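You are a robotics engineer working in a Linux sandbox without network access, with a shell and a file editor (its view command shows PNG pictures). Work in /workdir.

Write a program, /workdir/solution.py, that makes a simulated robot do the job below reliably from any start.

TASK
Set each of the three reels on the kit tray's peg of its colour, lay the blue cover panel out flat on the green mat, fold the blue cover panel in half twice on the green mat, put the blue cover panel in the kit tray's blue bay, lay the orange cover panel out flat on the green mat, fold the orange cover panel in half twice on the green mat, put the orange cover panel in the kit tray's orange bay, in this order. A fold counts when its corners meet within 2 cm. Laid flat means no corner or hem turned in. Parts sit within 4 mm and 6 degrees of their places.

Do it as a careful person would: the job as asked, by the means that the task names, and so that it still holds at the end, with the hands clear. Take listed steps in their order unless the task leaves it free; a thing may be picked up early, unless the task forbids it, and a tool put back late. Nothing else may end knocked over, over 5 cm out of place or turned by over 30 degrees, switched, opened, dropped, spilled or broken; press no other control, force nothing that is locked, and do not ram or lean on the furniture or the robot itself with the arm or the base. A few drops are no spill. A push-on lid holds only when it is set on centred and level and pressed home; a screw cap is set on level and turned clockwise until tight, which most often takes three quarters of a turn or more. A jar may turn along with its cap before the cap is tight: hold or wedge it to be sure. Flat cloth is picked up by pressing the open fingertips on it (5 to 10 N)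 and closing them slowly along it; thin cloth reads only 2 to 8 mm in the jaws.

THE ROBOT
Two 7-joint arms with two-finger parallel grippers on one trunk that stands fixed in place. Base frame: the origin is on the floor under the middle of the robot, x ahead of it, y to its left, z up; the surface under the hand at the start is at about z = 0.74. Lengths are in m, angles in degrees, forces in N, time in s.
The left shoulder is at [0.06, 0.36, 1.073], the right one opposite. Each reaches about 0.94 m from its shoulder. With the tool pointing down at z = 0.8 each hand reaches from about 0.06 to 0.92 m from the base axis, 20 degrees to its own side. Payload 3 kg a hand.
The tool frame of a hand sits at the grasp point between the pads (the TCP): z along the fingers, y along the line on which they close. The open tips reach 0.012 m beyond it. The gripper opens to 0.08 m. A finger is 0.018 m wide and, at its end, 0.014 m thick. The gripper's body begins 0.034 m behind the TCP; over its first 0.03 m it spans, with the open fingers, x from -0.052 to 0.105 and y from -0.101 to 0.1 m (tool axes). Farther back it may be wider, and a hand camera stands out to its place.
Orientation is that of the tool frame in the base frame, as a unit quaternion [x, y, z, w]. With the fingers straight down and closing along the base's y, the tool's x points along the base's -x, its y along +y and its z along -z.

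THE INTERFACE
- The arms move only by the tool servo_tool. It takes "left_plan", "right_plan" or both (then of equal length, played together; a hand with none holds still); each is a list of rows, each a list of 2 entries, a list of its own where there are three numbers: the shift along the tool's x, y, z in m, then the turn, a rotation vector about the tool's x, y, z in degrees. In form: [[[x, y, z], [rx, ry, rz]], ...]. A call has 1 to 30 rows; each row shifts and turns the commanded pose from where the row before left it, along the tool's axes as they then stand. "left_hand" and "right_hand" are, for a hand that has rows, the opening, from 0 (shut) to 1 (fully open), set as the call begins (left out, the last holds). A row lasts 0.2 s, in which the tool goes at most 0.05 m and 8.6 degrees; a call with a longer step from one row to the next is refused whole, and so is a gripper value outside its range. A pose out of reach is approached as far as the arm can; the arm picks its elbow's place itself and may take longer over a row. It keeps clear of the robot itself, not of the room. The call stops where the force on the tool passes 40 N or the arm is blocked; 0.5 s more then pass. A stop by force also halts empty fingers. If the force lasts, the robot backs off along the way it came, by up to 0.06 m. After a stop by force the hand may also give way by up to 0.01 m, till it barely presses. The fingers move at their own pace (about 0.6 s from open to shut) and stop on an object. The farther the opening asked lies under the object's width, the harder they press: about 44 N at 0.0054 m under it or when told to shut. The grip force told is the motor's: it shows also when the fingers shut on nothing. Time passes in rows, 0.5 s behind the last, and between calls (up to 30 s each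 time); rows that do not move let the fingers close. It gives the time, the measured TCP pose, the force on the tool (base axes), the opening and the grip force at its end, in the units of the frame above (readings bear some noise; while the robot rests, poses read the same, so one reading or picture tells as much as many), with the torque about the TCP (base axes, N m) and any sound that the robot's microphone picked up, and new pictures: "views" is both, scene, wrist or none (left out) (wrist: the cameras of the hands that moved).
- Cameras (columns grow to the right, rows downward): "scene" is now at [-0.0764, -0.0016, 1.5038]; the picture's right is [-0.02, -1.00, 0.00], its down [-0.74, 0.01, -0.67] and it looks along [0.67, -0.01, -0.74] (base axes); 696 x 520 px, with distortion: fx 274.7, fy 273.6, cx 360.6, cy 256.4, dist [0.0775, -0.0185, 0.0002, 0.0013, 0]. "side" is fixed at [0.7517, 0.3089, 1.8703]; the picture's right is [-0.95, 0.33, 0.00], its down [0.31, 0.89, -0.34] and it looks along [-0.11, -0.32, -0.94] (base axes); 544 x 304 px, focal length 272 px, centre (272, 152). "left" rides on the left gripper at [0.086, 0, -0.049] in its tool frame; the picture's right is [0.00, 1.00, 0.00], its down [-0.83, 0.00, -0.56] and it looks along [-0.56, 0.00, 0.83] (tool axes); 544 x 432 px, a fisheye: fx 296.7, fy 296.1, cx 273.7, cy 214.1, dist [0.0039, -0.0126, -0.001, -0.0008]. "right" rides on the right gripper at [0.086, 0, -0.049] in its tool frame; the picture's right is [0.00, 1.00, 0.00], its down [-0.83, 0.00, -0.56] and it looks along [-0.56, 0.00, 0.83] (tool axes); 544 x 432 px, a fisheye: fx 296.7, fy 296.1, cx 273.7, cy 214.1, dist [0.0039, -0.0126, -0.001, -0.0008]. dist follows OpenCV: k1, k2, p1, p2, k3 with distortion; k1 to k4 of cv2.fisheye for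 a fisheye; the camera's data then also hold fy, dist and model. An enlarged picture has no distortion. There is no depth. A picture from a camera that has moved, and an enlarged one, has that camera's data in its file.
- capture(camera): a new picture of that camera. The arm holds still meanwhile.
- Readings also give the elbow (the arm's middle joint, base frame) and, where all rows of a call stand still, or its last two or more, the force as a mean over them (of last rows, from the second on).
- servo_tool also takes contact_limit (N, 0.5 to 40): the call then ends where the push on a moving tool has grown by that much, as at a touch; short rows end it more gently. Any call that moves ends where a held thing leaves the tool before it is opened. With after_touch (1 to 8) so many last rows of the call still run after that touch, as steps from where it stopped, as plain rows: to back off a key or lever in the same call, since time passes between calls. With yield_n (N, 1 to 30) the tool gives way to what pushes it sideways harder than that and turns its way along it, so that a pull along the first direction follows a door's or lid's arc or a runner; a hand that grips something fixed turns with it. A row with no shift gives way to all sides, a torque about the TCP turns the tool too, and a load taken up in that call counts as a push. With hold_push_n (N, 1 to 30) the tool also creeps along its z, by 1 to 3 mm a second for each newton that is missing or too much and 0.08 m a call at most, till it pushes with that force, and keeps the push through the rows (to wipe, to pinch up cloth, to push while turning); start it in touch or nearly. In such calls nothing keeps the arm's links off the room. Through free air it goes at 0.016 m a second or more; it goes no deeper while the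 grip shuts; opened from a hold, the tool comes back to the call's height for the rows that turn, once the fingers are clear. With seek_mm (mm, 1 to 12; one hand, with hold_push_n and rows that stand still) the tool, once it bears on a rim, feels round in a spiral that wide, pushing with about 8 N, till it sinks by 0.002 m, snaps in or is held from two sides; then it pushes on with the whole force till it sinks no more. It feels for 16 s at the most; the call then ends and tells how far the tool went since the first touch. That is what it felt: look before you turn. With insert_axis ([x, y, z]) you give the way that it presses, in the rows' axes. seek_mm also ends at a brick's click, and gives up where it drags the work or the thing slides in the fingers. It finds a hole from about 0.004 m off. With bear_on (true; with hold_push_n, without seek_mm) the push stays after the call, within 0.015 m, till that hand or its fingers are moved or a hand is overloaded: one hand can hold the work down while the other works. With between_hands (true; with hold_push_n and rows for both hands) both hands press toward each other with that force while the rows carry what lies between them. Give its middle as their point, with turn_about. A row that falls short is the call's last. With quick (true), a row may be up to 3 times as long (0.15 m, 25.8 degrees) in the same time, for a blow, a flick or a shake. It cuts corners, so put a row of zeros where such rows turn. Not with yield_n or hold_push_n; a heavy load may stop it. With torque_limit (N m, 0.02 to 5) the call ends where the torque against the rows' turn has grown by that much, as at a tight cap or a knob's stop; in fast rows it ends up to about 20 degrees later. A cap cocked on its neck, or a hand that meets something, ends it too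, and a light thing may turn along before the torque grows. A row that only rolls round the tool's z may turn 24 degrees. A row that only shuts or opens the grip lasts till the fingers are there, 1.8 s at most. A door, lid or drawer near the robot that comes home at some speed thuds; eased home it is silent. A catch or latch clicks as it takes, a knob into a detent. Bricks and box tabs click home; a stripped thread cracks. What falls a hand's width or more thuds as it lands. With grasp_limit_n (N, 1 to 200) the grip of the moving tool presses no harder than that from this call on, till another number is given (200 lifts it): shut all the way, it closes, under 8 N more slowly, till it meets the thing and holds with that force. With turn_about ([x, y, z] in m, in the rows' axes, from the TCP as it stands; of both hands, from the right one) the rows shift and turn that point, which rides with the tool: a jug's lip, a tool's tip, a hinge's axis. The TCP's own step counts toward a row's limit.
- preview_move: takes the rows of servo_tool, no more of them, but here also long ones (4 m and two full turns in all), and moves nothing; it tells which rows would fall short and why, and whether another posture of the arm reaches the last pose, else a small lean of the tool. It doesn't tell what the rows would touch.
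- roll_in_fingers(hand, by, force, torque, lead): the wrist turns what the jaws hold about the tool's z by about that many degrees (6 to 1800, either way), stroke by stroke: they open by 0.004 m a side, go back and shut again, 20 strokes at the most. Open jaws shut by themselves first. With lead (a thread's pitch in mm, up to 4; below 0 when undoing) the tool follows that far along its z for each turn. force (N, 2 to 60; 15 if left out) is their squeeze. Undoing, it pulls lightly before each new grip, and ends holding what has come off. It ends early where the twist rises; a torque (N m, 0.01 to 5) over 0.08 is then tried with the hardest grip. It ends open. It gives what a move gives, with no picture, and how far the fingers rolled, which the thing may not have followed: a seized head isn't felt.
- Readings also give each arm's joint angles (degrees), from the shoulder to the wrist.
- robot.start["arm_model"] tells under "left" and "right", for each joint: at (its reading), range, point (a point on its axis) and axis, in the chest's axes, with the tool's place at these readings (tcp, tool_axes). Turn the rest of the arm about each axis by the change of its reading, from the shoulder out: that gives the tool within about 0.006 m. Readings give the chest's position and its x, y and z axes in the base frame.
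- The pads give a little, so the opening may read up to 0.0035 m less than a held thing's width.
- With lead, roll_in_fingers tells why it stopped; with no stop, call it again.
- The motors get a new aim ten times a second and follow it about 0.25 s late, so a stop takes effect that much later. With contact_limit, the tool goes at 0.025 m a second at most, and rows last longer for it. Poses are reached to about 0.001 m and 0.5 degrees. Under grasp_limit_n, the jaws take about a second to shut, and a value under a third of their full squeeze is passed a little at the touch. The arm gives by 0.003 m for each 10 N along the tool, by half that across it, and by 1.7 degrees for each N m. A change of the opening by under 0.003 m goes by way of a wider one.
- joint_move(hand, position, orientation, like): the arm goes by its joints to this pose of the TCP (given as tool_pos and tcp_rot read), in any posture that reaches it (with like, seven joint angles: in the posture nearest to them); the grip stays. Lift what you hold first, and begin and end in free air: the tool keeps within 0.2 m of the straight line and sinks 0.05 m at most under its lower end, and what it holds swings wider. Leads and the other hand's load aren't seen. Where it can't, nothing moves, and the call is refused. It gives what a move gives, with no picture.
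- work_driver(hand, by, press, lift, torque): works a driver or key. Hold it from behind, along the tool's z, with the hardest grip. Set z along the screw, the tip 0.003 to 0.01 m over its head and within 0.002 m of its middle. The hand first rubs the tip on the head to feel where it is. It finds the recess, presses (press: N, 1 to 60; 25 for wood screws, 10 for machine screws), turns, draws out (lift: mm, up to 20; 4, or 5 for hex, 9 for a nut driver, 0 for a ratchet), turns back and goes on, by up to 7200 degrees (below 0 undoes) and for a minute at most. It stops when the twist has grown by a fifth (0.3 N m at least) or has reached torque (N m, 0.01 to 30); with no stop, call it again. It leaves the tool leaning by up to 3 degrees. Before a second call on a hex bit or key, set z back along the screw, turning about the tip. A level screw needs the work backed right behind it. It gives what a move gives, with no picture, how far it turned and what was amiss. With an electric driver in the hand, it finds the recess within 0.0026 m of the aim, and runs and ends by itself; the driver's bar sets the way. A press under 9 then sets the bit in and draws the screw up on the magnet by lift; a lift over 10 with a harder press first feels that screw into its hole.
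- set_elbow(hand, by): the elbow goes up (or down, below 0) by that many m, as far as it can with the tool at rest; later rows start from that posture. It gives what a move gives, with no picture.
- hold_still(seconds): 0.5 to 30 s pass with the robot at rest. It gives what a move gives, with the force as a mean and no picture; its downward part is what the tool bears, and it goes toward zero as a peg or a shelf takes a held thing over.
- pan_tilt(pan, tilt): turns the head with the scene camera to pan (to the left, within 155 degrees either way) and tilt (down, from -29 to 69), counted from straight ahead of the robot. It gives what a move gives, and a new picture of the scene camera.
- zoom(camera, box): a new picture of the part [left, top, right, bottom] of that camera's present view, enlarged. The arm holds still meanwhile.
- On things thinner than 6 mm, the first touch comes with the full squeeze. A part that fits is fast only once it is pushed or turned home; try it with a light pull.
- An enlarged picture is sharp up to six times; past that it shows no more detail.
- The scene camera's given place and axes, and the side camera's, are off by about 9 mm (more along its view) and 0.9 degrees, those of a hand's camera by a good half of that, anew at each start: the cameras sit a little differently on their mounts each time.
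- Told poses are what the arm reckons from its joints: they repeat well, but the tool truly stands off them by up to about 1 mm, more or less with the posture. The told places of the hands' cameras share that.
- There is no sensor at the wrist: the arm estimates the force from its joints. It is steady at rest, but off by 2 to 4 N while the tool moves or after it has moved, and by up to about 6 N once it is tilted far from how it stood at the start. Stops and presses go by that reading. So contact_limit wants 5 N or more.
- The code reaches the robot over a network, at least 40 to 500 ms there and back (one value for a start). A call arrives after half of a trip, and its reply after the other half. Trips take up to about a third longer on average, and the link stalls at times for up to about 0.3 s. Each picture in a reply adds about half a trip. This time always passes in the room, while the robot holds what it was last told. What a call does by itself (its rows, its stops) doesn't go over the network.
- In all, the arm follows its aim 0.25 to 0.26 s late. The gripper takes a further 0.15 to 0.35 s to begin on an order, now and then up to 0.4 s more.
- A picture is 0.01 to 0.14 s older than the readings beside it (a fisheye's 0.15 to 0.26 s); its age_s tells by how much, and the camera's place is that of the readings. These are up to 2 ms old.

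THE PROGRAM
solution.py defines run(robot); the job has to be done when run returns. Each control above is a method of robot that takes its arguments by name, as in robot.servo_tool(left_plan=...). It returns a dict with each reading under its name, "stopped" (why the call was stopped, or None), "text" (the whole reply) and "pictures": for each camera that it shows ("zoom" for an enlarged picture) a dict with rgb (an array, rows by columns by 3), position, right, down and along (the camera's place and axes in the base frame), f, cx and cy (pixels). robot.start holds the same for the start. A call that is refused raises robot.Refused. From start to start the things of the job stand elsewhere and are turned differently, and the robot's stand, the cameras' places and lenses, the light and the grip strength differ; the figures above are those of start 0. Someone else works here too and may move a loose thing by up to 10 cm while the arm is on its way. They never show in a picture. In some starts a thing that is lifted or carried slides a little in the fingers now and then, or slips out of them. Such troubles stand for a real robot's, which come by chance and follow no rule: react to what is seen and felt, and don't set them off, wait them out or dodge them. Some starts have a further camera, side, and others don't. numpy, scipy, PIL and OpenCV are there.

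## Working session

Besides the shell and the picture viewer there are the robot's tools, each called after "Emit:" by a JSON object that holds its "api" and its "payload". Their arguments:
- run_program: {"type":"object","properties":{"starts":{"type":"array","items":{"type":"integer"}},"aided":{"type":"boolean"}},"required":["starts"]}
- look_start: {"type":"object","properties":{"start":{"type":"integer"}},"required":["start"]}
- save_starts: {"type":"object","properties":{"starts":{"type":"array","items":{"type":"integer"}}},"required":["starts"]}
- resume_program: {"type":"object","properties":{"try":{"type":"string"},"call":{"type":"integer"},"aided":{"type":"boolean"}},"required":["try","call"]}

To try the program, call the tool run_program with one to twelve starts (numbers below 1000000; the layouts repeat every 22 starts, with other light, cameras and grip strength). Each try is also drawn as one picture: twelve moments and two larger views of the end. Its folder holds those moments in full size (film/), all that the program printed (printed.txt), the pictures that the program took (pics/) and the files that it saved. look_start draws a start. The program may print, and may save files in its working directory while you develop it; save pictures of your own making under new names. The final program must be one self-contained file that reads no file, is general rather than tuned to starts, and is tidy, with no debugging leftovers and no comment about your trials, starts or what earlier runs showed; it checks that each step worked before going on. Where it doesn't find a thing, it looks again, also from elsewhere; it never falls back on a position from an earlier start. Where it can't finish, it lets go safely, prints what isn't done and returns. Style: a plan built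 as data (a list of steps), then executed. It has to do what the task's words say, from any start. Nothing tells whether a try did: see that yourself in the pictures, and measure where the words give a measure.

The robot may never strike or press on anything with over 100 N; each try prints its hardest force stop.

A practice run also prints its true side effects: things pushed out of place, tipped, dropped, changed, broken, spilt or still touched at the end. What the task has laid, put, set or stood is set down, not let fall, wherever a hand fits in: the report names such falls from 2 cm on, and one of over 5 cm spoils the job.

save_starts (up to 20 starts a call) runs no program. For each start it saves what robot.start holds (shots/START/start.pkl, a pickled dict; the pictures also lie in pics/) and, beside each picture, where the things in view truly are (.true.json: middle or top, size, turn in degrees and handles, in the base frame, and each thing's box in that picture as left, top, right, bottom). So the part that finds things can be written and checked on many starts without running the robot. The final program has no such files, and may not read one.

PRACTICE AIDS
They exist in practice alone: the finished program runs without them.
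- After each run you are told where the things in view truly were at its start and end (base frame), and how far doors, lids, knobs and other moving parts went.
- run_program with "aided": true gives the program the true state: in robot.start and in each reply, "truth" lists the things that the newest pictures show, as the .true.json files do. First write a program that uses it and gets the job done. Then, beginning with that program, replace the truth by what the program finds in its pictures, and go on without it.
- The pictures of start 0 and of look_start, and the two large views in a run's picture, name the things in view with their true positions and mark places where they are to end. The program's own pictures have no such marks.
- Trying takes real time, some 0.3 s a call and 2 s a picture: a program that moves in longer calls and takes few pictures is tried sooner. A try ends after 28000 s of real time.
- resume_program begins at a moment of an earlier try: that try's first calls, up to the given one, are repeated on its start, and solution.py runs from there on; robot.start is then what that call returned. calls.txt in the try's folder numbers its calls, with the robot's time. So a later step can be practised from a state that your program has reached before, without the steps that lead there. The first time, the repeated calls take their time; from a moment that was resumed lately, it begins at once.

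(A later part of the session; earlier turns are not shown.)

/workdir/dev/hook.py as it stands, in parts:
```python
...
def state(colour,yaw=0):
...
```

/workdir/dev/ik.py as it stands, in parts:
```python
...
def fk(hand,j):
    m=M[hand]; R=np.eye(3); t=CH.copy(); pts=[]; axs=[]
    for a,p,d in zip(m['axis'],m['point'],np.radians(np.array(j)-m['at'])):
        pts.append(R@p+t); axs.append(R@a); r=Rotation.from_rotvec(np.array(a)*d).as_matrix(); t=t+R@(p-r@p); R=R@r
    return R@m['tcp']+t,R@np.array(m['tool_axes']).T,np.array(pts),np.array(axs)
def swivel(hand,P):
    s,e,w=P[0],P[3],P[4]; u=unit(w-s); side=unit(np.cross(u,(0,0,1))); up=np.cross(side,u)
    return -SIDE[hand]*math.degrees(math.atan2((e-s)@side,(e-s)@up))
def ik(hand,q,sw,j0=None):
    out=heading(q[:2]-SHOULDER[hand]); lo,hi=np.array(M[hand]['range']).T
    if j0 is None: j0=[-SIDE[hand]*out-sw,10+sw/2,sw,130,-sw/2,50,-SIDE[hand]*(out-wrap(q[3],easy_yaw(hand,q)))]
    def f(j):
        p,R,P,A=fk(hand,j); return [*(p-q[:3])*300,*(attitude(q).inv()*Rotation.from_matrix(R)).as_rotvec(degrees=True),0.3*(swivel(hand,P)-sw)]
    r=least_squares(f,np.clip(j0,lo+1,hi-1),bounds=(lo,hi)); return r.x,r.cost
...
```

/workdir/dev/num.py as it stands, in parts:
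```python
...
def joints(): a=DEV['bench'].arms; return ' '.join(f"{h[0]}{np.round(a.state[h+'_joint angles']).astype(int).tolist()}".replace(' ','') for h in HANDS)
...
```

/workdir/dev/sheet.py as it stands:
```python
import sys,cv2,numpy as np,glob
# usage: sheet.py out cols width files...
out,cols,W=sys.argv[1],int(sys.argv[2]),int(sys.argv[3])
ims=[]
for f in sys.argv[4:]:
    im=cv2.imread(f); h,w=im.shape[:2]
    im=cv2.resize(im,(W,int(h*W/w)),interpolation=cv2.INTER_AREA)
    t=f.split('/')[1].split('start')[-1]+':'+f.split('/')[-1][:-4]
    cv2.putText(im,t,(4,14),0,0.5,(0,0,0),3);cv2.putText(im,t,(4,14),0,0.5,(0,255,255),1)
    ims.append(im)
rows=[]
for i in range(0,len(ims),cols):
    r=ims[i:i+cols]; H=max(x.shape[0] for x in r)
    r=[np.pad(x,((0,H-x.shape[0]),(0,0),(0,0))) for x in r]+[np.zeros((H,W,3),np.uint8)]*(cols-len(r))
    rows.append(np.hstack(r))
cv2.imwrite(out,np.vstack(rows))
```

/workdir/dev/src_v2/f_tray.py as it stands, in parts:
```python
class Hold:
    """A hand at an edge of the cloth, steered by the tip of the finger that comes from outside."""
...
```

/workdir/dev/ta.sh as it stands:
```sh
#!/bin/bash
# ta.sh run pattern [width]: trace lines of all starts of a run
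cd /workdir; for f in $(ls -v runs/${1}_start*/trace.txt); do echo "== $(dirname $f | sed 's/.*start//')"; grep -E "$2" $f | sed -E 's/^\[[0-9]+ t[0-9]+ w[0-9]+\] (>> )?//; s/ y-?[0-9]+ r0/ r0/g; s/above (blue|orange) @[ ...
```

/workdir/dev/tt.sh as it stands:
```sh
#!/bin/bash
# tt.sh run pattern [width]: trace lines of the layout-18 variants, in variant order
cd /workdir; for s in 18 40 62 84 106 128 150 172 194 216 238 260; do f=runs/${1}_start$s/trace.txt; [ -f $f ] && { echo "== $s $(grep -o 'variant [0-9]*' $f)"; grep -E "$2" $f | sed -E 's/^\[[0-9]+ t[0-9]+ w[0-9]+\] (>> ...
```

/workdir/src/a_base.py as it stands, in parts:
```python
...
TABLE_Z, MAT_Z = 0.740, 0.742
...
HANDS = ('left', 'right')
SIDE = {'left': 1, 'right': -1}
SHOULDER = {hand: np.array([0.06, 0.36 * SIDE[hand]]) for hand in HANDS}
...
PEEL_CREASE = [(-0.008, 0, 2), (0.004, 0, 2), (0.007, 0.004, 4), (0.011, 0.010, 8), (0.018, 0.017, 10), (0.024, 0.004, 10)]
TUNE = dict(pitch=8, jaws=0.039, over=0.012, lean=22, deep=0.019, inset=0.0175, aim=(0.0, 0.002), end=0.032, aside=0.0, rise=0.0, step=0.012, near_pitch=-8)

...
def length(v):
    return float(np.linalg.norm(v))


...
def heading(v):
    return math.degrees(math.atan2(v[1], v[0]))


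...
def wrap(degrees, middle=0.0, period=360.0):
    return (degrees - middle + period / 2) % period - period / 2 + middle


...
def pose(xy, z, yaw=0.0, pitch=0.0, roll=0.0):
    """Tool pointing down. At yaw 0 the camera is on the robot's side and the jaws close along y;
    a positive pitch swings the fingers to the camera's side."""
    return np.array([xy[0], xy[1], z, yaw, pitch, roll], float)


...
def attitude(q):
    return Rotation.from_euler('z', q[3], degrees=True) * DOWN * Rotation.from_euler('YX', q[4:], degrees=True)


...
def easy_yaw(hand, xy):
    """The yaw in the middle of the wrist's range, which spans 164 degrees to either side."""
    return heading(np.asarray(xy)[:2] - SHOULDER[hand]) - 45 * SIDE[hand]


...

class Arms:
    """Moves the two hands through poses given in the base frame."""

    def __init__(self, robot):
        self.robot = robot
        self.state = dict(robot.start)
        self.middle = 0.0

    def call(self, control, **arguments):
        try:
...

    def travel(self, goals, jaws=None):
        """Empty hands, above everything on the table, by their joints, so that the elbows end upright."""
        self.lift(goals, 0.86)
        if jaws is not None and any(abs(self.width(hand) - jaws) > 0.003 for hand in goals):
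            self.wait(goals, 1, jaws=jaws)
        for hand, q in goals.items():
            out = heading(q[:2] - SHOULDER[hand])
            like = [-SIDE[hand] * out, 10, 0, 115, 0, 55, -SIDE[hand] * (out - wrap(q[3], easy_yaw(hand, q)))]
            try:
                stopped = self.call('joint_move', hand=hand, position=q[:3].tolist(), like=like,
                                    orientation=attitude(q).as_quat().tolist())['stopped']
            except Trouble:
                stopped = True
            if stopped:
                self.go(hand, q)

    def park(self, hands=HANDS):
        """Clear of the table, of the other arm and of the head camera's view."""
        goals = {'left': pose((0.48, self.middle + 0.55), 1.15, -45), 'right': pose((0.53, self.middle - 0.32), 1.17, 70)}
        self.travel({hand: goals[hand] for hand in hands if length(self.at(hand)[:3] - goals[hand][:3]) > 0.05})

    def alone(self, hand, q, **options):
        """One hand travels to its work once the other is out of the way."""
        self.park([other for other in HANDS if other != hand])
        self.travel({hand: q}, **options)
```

View /workdir/dev/s.png

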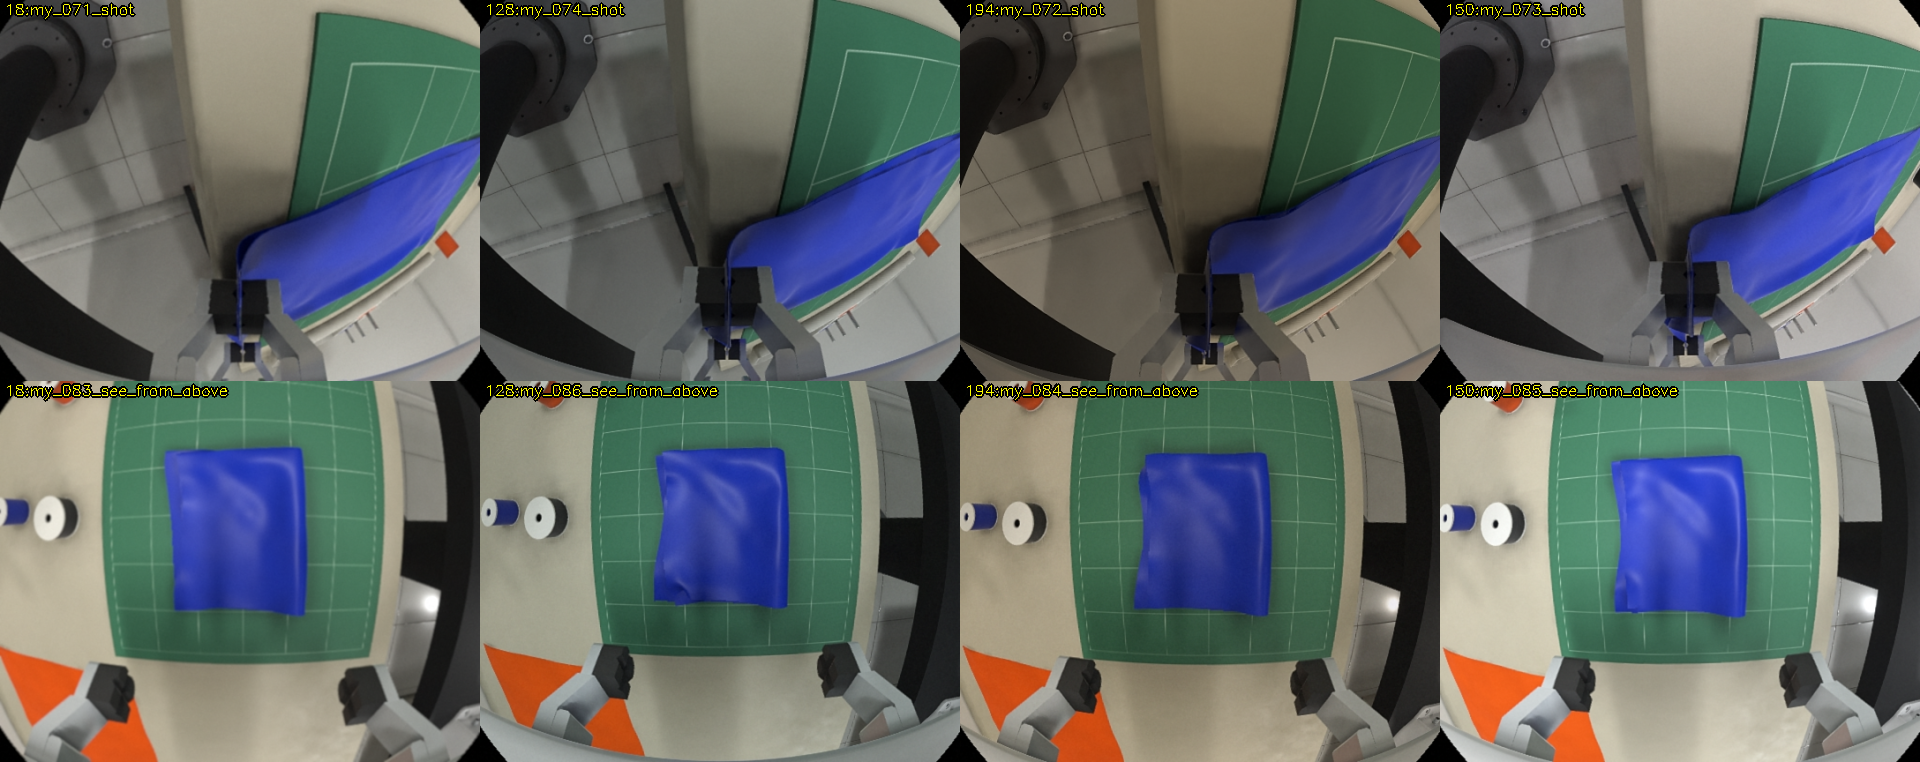

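```bash
cd /workdir && dev/tt.sh 070 '>> (laid|risen|shut|packet)' 200 | sed -E 's/ l:.*\|/ |/' | head -48; dev/ta.sh 071 '>> shut' 200 | sed -E 's/ l:.*\|/ |/' | grep -B1 shut
```

```text
== 18 variant 0
laid  | -24,128,-8 -17,123,-6 264,126,0 257,126,3
risen | -3,125,31 5,118,23 264,126,0 257,126,3
shut | -6,125,34 -2,120,24 262,127,0 256,126,2
packet  | 282,125,0 272,121,4 262,126,0 257,127,1
== 40 variant 1
laid  | -19,128,-4 -13,123,-3 269,125,0 262,125,2
risen | 0,126,33 1,120,26 269,125,0 262,125,2
shut | -3,124,30 0,119,21 264,128,0 258,127,2
packet  | 281,124,0 271,120,2 264,128,0 260,127,1
== 62 variant 2
laid  | -23,128,-7 -16,123,-7 264,126,0 258,125,2
risen | -8,122,37 -5,119,26 264,126,0 258,125,2
shut | -10,125,32 -5,120,23 264,126,0 258,126,2
== 84 variant 3
laid  | -23,130,-2 -15,125,-6 266,125,2 259,124,7
risen | -0,127,36 1,122,25 266,125,2 259,123,7
shut | -5,125,35 -1,121,24 262,124,2 255,122,7
packet  | 284,123,0 273,118,3 262,124,0 256,124,1
== 106 variant 4
== 128 variant 5
laid  | -23,125,-7 -16,120,-6 265,124,0 258,124,2
risen | -7,118,39 -3,115,28 265,124,0 258,124,2
shut | -10,122,32 -4,118,23 265,124,0 258,124,2
== 3
shut | -5,74,35 -1,67,24 263,75,0 257,77,1
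--
== 5
shut | 2,54,15 5,44,9 247,74,0 227,84,2
--
== 9
shut | -6,23,37 -2,15,26 261,19,0 249,22,1
== 10
shut | -5,124,36 -1,120,25 263,127,0 256,128,2
== 12
shut | -6,125,35 -2,119,25 262,128,0 252,130,1
--
== 18
shut | -6,123,35 -2,117,25 262,122,0 255,120,2
```

```bash
cd /workdir && grep -E 'see blue|slide|slid|STOP' runs/071_start6/trace.txt | cut -c1-200 | head -20; rm -f dev/s.png; python3 dev/sheet.py dev/s.png 4 480 $(ls runs/071_start6/my_*see_panel.png | sed -n 2,9p)
```

```text
[35 t57 w91] STOP _move2 row 10 (right hand): the held thing left the tool; the commanded pose 
[78 t117 w205] slid l:385,479,13 y-0 r0.77 F7 w80.0
[80 t121 w209] slide True to 285,390 10
[82 t121 w213] see blue @-81,336 yaw 14.0 size 308,353 area 0.960 diag 436,399 | F open 1.0 -220,492,-54 -194,157,-4 84,197,-2 25,533,-1 top2
[87 t131 w230] slid r:95,255,11 y180 r0.75 F5 w79.7
[89 t135 w235] slide True to -15,315 -14
[90 t135 w236] see blue @-17,334 yaw -2.6 size 294,349 area 0.971 diag 433,426 | F open 1.0 -146,506,-2 -167,167,0 99,179,0 135,481,-1 top14
[95 t148 w288] slid r:50,-147,13 y90 r0.47 F7 w79.8
[97 t151 w295] slide True to 0,0 3
[98 t151 w297] see blue @20,8 yaw -8.5 size 293,350 area 0.982 diag 432,440 | F open 1.0 -98,197,0 -142,-141,0 124,-176,6 180,148,0 top18
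[103 t160 w317] slid l:-28,-19,14 y0 r0.54 F9 w79.8
[105 t164 w323] slide True to 0,0 8
[106 t164 w326] see blue @9,1 yaw -5.0 size 295,346 area 0.968 diag 428,441 | F open 0.99 -120,180,0 -142,-156,0 128,-175,6 155,150,1 top16
[107 t164 w327] see blue @8,1 yaw -5.0 size 294,345 area 0.964 diag 429,440 | F open 0.99 -120,180,0 -142,-156,0 128,-175,6 155,150,1 top16
[109 t164 w330] see blue @9,1 yaw -5.0 size 295,346 area 0.968 diag 428,441 | F open 0.99 -120,180,0 -142,-156,0 128,-175,6 155,150,1 top16
[110 t164 w331] see blue @8,1 yaw -5.0 size 294,345 area 0.964 diag 429,440 | F open 0.99 -120,180,0 -142,-156,0 128,-175,6 155,150,1 top16
[112 t164 w334] see blue @8,2 yaw -5.1 size 295,346 area 0.968 diag 428,441 | F open 0.99 -120,180,0 -142,-156,0 128,-175,6 155,150,1 top16
[113 t164 w335] see blue @8,1 yaw -5.0 size 294,346 area 0.964 diag 429,440 | F open 0.99 -120,180,0 -142,-156,0 128,-175,6 155,150,1 top16
```

View /workdir/dev/s.png

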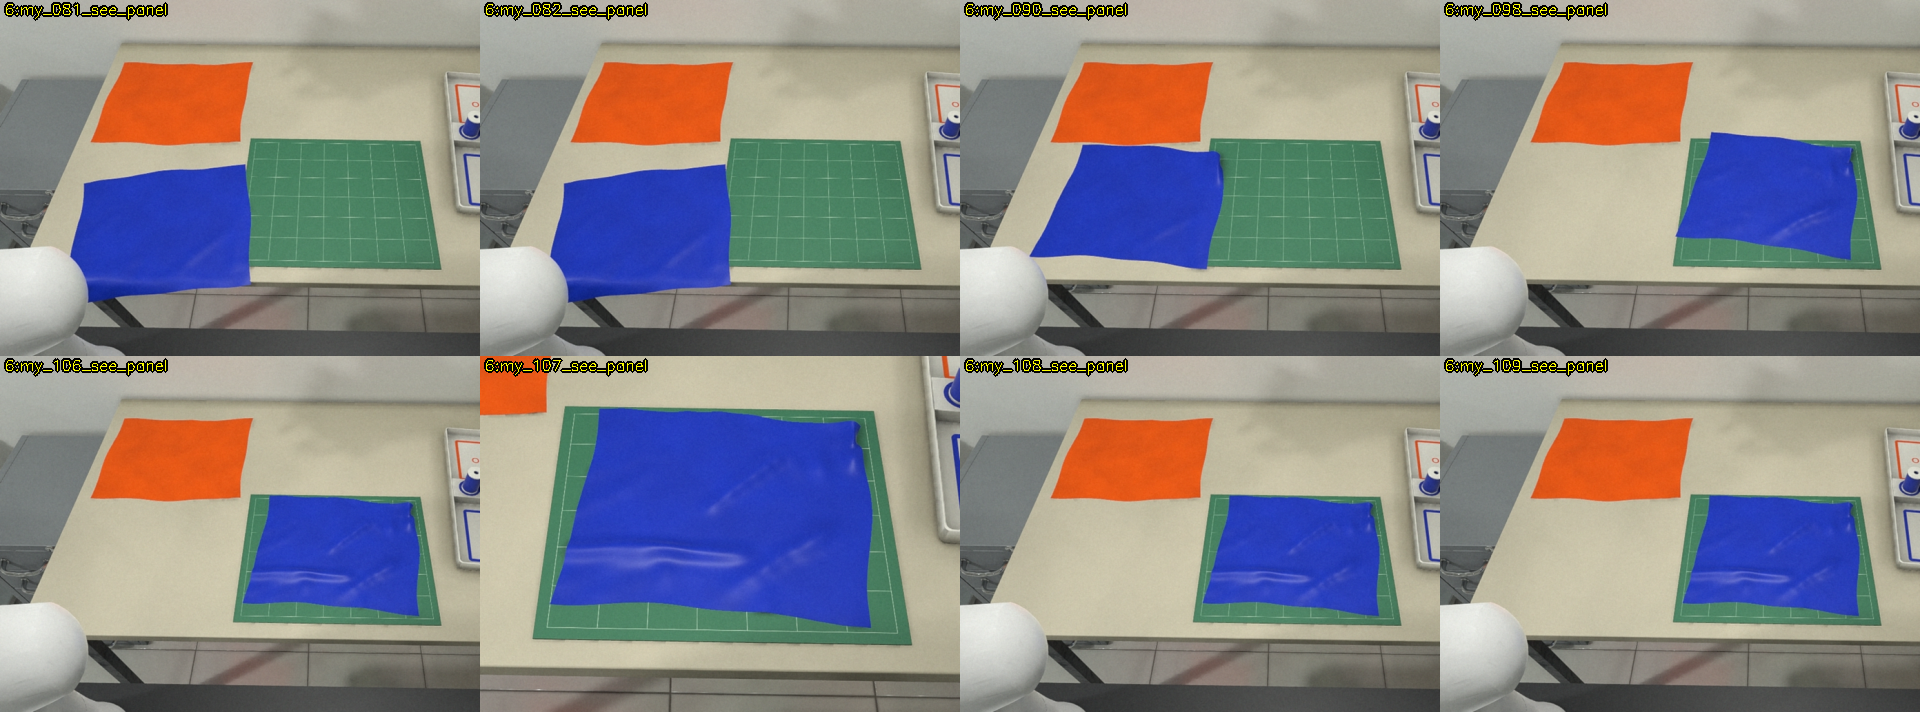

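```bash
cd /workdir && cp -r src dev/src_v3 && python3 - <<'EOF'
import re
def sub(f,a,b,n=1):
    s=open(f).read(); assert s.count(a)>=1,(f,a); open(f,'w').write(s.replace(a,b) if n==0 else s.replace(a,b,n))
A='src/a_base.py'
sub(A,'''class Arms:
    """Moves''','''def linkage(model, joints):
    """Place and axes of the tool, and place of the elbow, at these joint angles, relative to the chest."""
    turns = Rotation.from_rotvec(np.radians(joints - model['at'])[:, None] * model['axis']).as_matrix()
    axes, shift, points = np.eye(3), np.zeros(3), []
    for turn, point in zip(turns, model['point']):
        points.append(axes @ point + shift)
        axes = axes @ turn
        shift = points[-1] - axes @ point
    return axes @ model['tcp'] + shift, axes @ np.transpose(model['tool_axes']), points[3]


class Arms:
    """Moves''')
sub(A,'''    def travel(self, goals, jaws=None):
        """Empty hands, above everything on the table, by their joints, so that the elbows end upright."""
''','''    def posture(self, hand, q):
        """Joint angles for a pose. The elbow stays upright unless the wrist would then be nearly straight,
        where it chatters on contact and has little room to turn; it never comes close to the room's wall."""
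        model, chest, wanted = self.robot.start['arm_model'][hand], self.state['chest position'], attitude(q).as_matrix()
        low, high = np.transpose(model['range'])

        def misfit(joints):
            place, axes, elbow = linkage(model, joints)
            return np.concatenate([300 * (place + chest - q[:3]), 40 * (axes - wanted).ravel(),
                                   0.2 * np.maximum(0, np.maximum(low + 12 - joints, joints - high + 12)),
                                   [0.02 * joints[2], 0.2 * max(0, TUNE['bend'] - joints[5]), 100 * max(0, self.middle - 0.48 - elbow[1])]])

        out = -SIDE[hand] * heading(q[:2] - SHOULDER[hand])
        roll = out + SIDE[hand] * wrap(q[3], easy_yaw(hand, q))
        guesses = [out, 10, 0, 115, 0, 55, roll], [out - 50, 40, 50, 135, -90, 40, roll + 30]
        fits = [least_squares(misfit, np.clip(guess, low + 1, high - 1), bounds=(low, high), max_nfev=30) for guess in guesses]
        return min(fits, key=lambda fit: fit.cost).x

    def travel(self, goals, jaws=None, work=None):
        """Empty hands, above everything on the table, by their joints, into postures that suit the poses of their work."""
''')
sub(A,'''            out = heading(q[:2] - SHOULDER[hand])
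            like = [-SIDE[hand] * out, 10, 0, 115, 0, 55, -SIDE[hand] * (out - wrap(q[3], easy_yaw(hand, q)))]
''','''            like = self.posture(hand, (work or goals)[hand]).tolist()
''')
sub(A,'''    def alone(self, hand, q, **options):
        """One hand travels to its work once the other is out of the way."""
        self.park([other for other in HANDS if other != hand])
        self.travel({hand: q}, **options)''','''    def alone(self, hand, q, jaws=None, work=None):
        """One hand travels once the other is out of the way."""
        self.park([other for other in HANDS if other != hand])
        self.travel({hand: q}, jaws, None if work is None else {hand: work})''')
sub(A,"TUNE = dict(","TUNE = dict(bend=38, slack=0.005, limit=3, depth=0.038, pin=8, comb=True, ")
EOF
cat > dev/t11.py <<'EOF'
exec(open('/workdir/dev/ik.py').read().split("if __name__")[0])
import time
class R: start=S
a=Arms(R)
def sh(tag,hand,q):
    t=time.time(); j=a.posture(hand,q); p,Rm,P,A=fk(hand,j); e=length(p-q[:3])*1000; r=length((attitude(q).inv()*Rotation.from_matrix(Rm)).as_rotvec(degrees=True))
    print(f"{tag:8s}{hand[0]} {np.round(j).astype(int).tolist()} sw{swivel(hand,P):.0f} elbow {np.round(P[3],2).tolist()}",f'ERR {e:.0f} {r:.0f}' if e>1.5 or r>0.7 else '',f'{time.time()-t:.2f}s' if time.time()-t>0.3 else '')
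for mx,my in ((0.44,0.065),(0.44,-0.135),(0.49,0.015),(0.59,0.015)):
    a.middle=my; print('mat',mx,my); handy=np.clip(-0.02,my-0.10,my+0.10); rim=mx-0.19
    sh('pinch','left',pose((mx-0.122,my),0.756,180,8)); sh('pinch','right',pose((mx+0.122,my),0.756,180,-8))
    sh('high','left',pose((rim+0.005,handy+0.115),0.92,180,8)); sh('laid','left',pose((rim+0.005,handy-0.085),0.765,180,8))
    for hand,y in (('right',handy-0.067),('left',handy+0.064)):
        hold=Hold(np.array([rim,y]),0,-90*SIDE[hand],-13,TABLE_Z)
        sh('hem',hand,hold.pose(-0.025,-0.019,22,0.08)); sh('mid',hand,hold.pose(0.12,0.126,0)); sh('end',hand,hold.pose(0.235,0.01,-18))
    sh('scoop','right',pose((rim+0.14,handy),0.757,90)); sh('scoop','right',pose((rim+0.14,handy),0.757,-90))
    sh('slide','right',pose((mx,my-0.15),0.757,90))
    sh('park','left',pose((0.48,my+0.55),1.15,-45)); sh('park','right',pose((0.53,my-0.32),1.17,70))
EOF
python3 dev/t11.py
```

```text
mat 0.44 0.065
pinch   l [-21, 42, 56, 147, -94, 38, -63] sw36 elbow [0.31, 0.39, 1.28]  
pinch   r [39, 48, 0, 94, 7, 45, -146] sw-0 elbow [0.28, -0.18, 1.22]  
high    l [103, -37, -56, 167, -55, 46, -85] sw31 elbow [0.16, 0.49, 1.35]  
laid    l [17, 42, 47, 130, -72, 37, -60] sw30 elbow [0.29, 0.23, 1.27]  
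hem     r [-14, 33, 52, 158, -136, 37, 76] sw28 elbow [0.29, -0.35, 1.31]  
mid     r [-42, -26, 88, 153, 68, 38, -101] sw-26 elbow [0.01, -0.21, 1.36]  
end     r [29, 31, 0, 125, 32, 39, -92] sw-0 elbow [0.27, -0.25, 1.3]  
hem     l [-5, 35, 51, 153, -129, 37, 75] sw28 elbow [0.29, 0.32, 1.3]  
mid     l [-51, 47, 83, 149, -68, 38, -3] sw46 elbow [0.27, 0.49, 1.28]  
end     l [32, 33, 0, 121, 33, 40, -88] sw-0 elbow [0.27, 0.23, 1.29]  
scoop   r [107, 47, -52, 133, 71, 37, -92] sw-37 elbow [0.05, -0.09, 1.25]  
scoop   r [-15, 47, 52, 133, -71, 37, -177] sw37 elbow [0.33, -0.37, 1.25]  
slide   r [98, 47, -53, 134, 72, 38, -102] sw-37 elbow [0.09, -0.09, 1.25]  
park    l [-31, -12, 0, 121, 0, 72, -76] sw-0 elbow [0.07, 0.37, 1.4]  
park    r [13, -14, 0, 120, 0, 75, -57] sw0 elbow [0.06, -0.36, 1.4]  
mat 0.44 -0.135
pinch   l [20, 45, 41, 120, -67, 37, -70] sw29 elbow [0.29, 0.22, 1.25]  
pinch   r [48, 38, -23, 118, 30, 37, -178] sw-14 elbow [0.26, -0.19, 1.27]  
high    l [94, -27, -44, 166, -43, 38, -92] sw19 elbow [0.12, 0.45, 1.38]  
laid    l [20, 42, 45, 127, -70, 37, -62] sw29 elbow [0.28, 0.22, 1.27]  
hem     r [-17, 33, 53, 160, -138, 37, 76] sw28 elbow [0.28, -0.36, 1.31]  
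mid     r [-41, -26, 85, 155, 68, 38, -103] sw-26 elbow [0.01, -0.21, 1.36]  
end     r [27, 31, 0, 126, 32, 39, -93] sw-0 elbow [0.27, -0.25, 1.3]  
hem     l [-2, 35, 50, 151, -127, 37, 74] sw28 elbow [0.29, 0.31, 1.3]  
mid     l [132, 27, -81, 147, 68, 38, -95] sw-27 elbow [0.02, 0.19, 1.35]  
end     l [34, 34, 0, 119, 33, 40, -86] sw-0 elbow [0.26, 0.22, 1.29]  
scoop   r [107, 47, -53, 135, 73, 38, -94] sw-37 elbow [0.04, -0.09, 1.25]  
scoop   r [107, 47, -53, 135, 73, 38, 86] sw-37 elbow [0.04, -0.09, 1.25]  
slide   r [86, 46, -58, 147, 84, 38, -135] sw-39 elbow [0.15, -0.11, 1.26]  
park    l [-7, -24, 0, 132, 0, 72, -52] sw-0 elbow [0.01, 0.35, 1.39]  
park    r [-11, -15, 0, 120, 0, 75, -81] sw0 elbow [0.06, -0.36, 1.4]  
mat 0.49 0.015
pinch   l [-12, 45, 52, 136, -85, 37, -71] sw35 elbow [0.33, 0.35, 1.26]  
pinch   r [33, 50, 0, 90, 6, 47, -151] sw-0 elbow [0.31, -0.2, 1.21]  
high    l [93, -26, -51, 163, -46, 37, -98] sw20 elbow [0.13, 0.45, 1.38]  
laid    l [14, 43, 45, 126, -70, 37, -67] sw30 elbow [0.3, 0.24, 1.26]  
hem     r [-24, 40, 54, 154, -135, 38, 63] sw34 elbow [0.31, -0.4, 1.28]  
mid     r [120, 24, -80, 147, 63, 38, -102] sw-23 elbow [0.06, -0.2, 1.36]  
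end     r [26, 36, 0, 115, 28, 44, -90] sw-0 elbow [0.29, -0.25, 1.28]  
hem     l [-15, 40, 52, 149, -129, 37, 64] sw33 elbow [0.31, 0.36, 1.28]  
mid     l [116, 24, -73, 142, 61, 37, -96] sw-23 elbow [0.07, 0.19, 1.35]  
end     l [29, 38, 0, 111, 29, 44, -86] sw-0 elbow [0.29, 0.23, 1.27]  
scoop   r [-13, 47, 49, 127, -66, 37, -5] sw35 elbow [0.34, -0.36, 1.25]  
scoop   r [97, 47, -49, 127, 66, 37, 89] sw-35 elbow [0.09, -0.09, 1.25]  
slide   r [-32, 47, 51, 131, -70, 37, -16] sw36 elbow [0.32, -0.44, 1.25]  
park    l [-26, -17, 0, 125, 0, 72, -71] sw-0 elbow [0.05, 0.36, 1.4]  
park    r [7, -16, 0, 121, 0, 75, -63] sw0 elbow [0.05, -0.36, 1.4]  
mat 0.59 0.015
pinch   l [-12, 48, 48, 125, -77, 37, -87] sw34 elbow [0.34, 0.36, 1.24]  
pinch   r [29, 68, 0, 55, 4, 64, -153] sw0 elbow [0.34, -0.2, 1.11]  
high    l [112, -22, -78, 150, -47, 37, -107] sw22 elbow [0.17, 0.43, 1.37]  
laid    l [12, 46, 41, 117, -64, 37, -82] sw29 elbow [0.31, 0.25, 1.25]  
hem     r [-35, 52, 56, 144, -129, 37, 40] sw44 elbow [0.33, -0.47, 1.23]  
mid     r [78, 21, -48, 132, 49, 37, -98] sw-16 elbow [0.15, -0.21, 1.35]  
end     r [21, 48, 0, 92, 22, 55, -86] sw-0 elbow [0.33, -0.26, 1.22]  
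hem     l [-26, 51, 55, 139, -125, 38, 43] sw42 elbow [0.34, 0.42, 1.23]  
mid     l [77, 23, -44, 128, 48, 37, -93] sw-16 elbow [0.16, 0.2, 1.34]  
end     l [24, 50, 0, 88, 23, 56, -83] sw-0 elbow [0.33, 0.24, 1.21]  
scoop   r [-4, 48, 39, 113, -50, 37, -23] sw28 elbow [0.34, -0.33, 1.24]  
scoop   r [75, 48, -39, 113, 50, 37, 94] sw-28 elbow [0.18, -0.11, 1.24]  
slide   r [-19, 48, 41, 115, -53, 37, -33] sw30 elbow [0.34, -0.4, 1.24]  
park    l [-26, -17, 0, 125, 0, 72, -71] sw-0 elbow [0.05, 0.36, 1.4]  
park    r [7, -16, 0, 121, 0, 75, -63] sw0 elbow [0.05, -0.36, 1.4]  
```

```bash
cd /workdir; ls src dev; wc -l src/*.py
```

```text
dev:
build.sh
cal.pkl
cam.py
crop.py
d1.py
d2.py
data.py
e1.py
e10.py
e11.py
e12.py
e13.py
e14.py
e15.py
e16.py
e2.py
e3.py
e4.py
e5.py
e6.py
e7.py
e8.py
e9.py
hook.py
ik.py
last.sh
lib0.py
lib1.py
m_a.png
m_b.png
mkres.py
mock.py
mode.py
mont.py
num.py
pv.py
quick.py
rb.sh
res.py
s.png
sheet.py
sol.py
src_v1
src_v2
src_v3
summ.py
t1.py
t10.py
t11.py
t2.py
t3.py
t4.py
t9.py
ta.sh
tab.py
tt.sh
var.py
x1.py
x2.py
x3.py
x4.py
x5.py
x6.py
x7.py
y1.py
y2.py
y3.py
y4.py
y5.py
y6.py
y7.py
y8.py
y9.py

src:
a_base.py
b_eyes.py
c_find.py
d_bench.py
e_reels.py
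f_tray.py
g_cloth.py
z_plan.py
  263 src/a_base.py
  165 src/b_eyes.py
  143 src/c_find.py
   82 src/d_bench.py
  112 src/e_reels.py
  115 src/f_tray.py
  260 src/g_cloth.py
   36 src/z_plan.py
 1176 total
```

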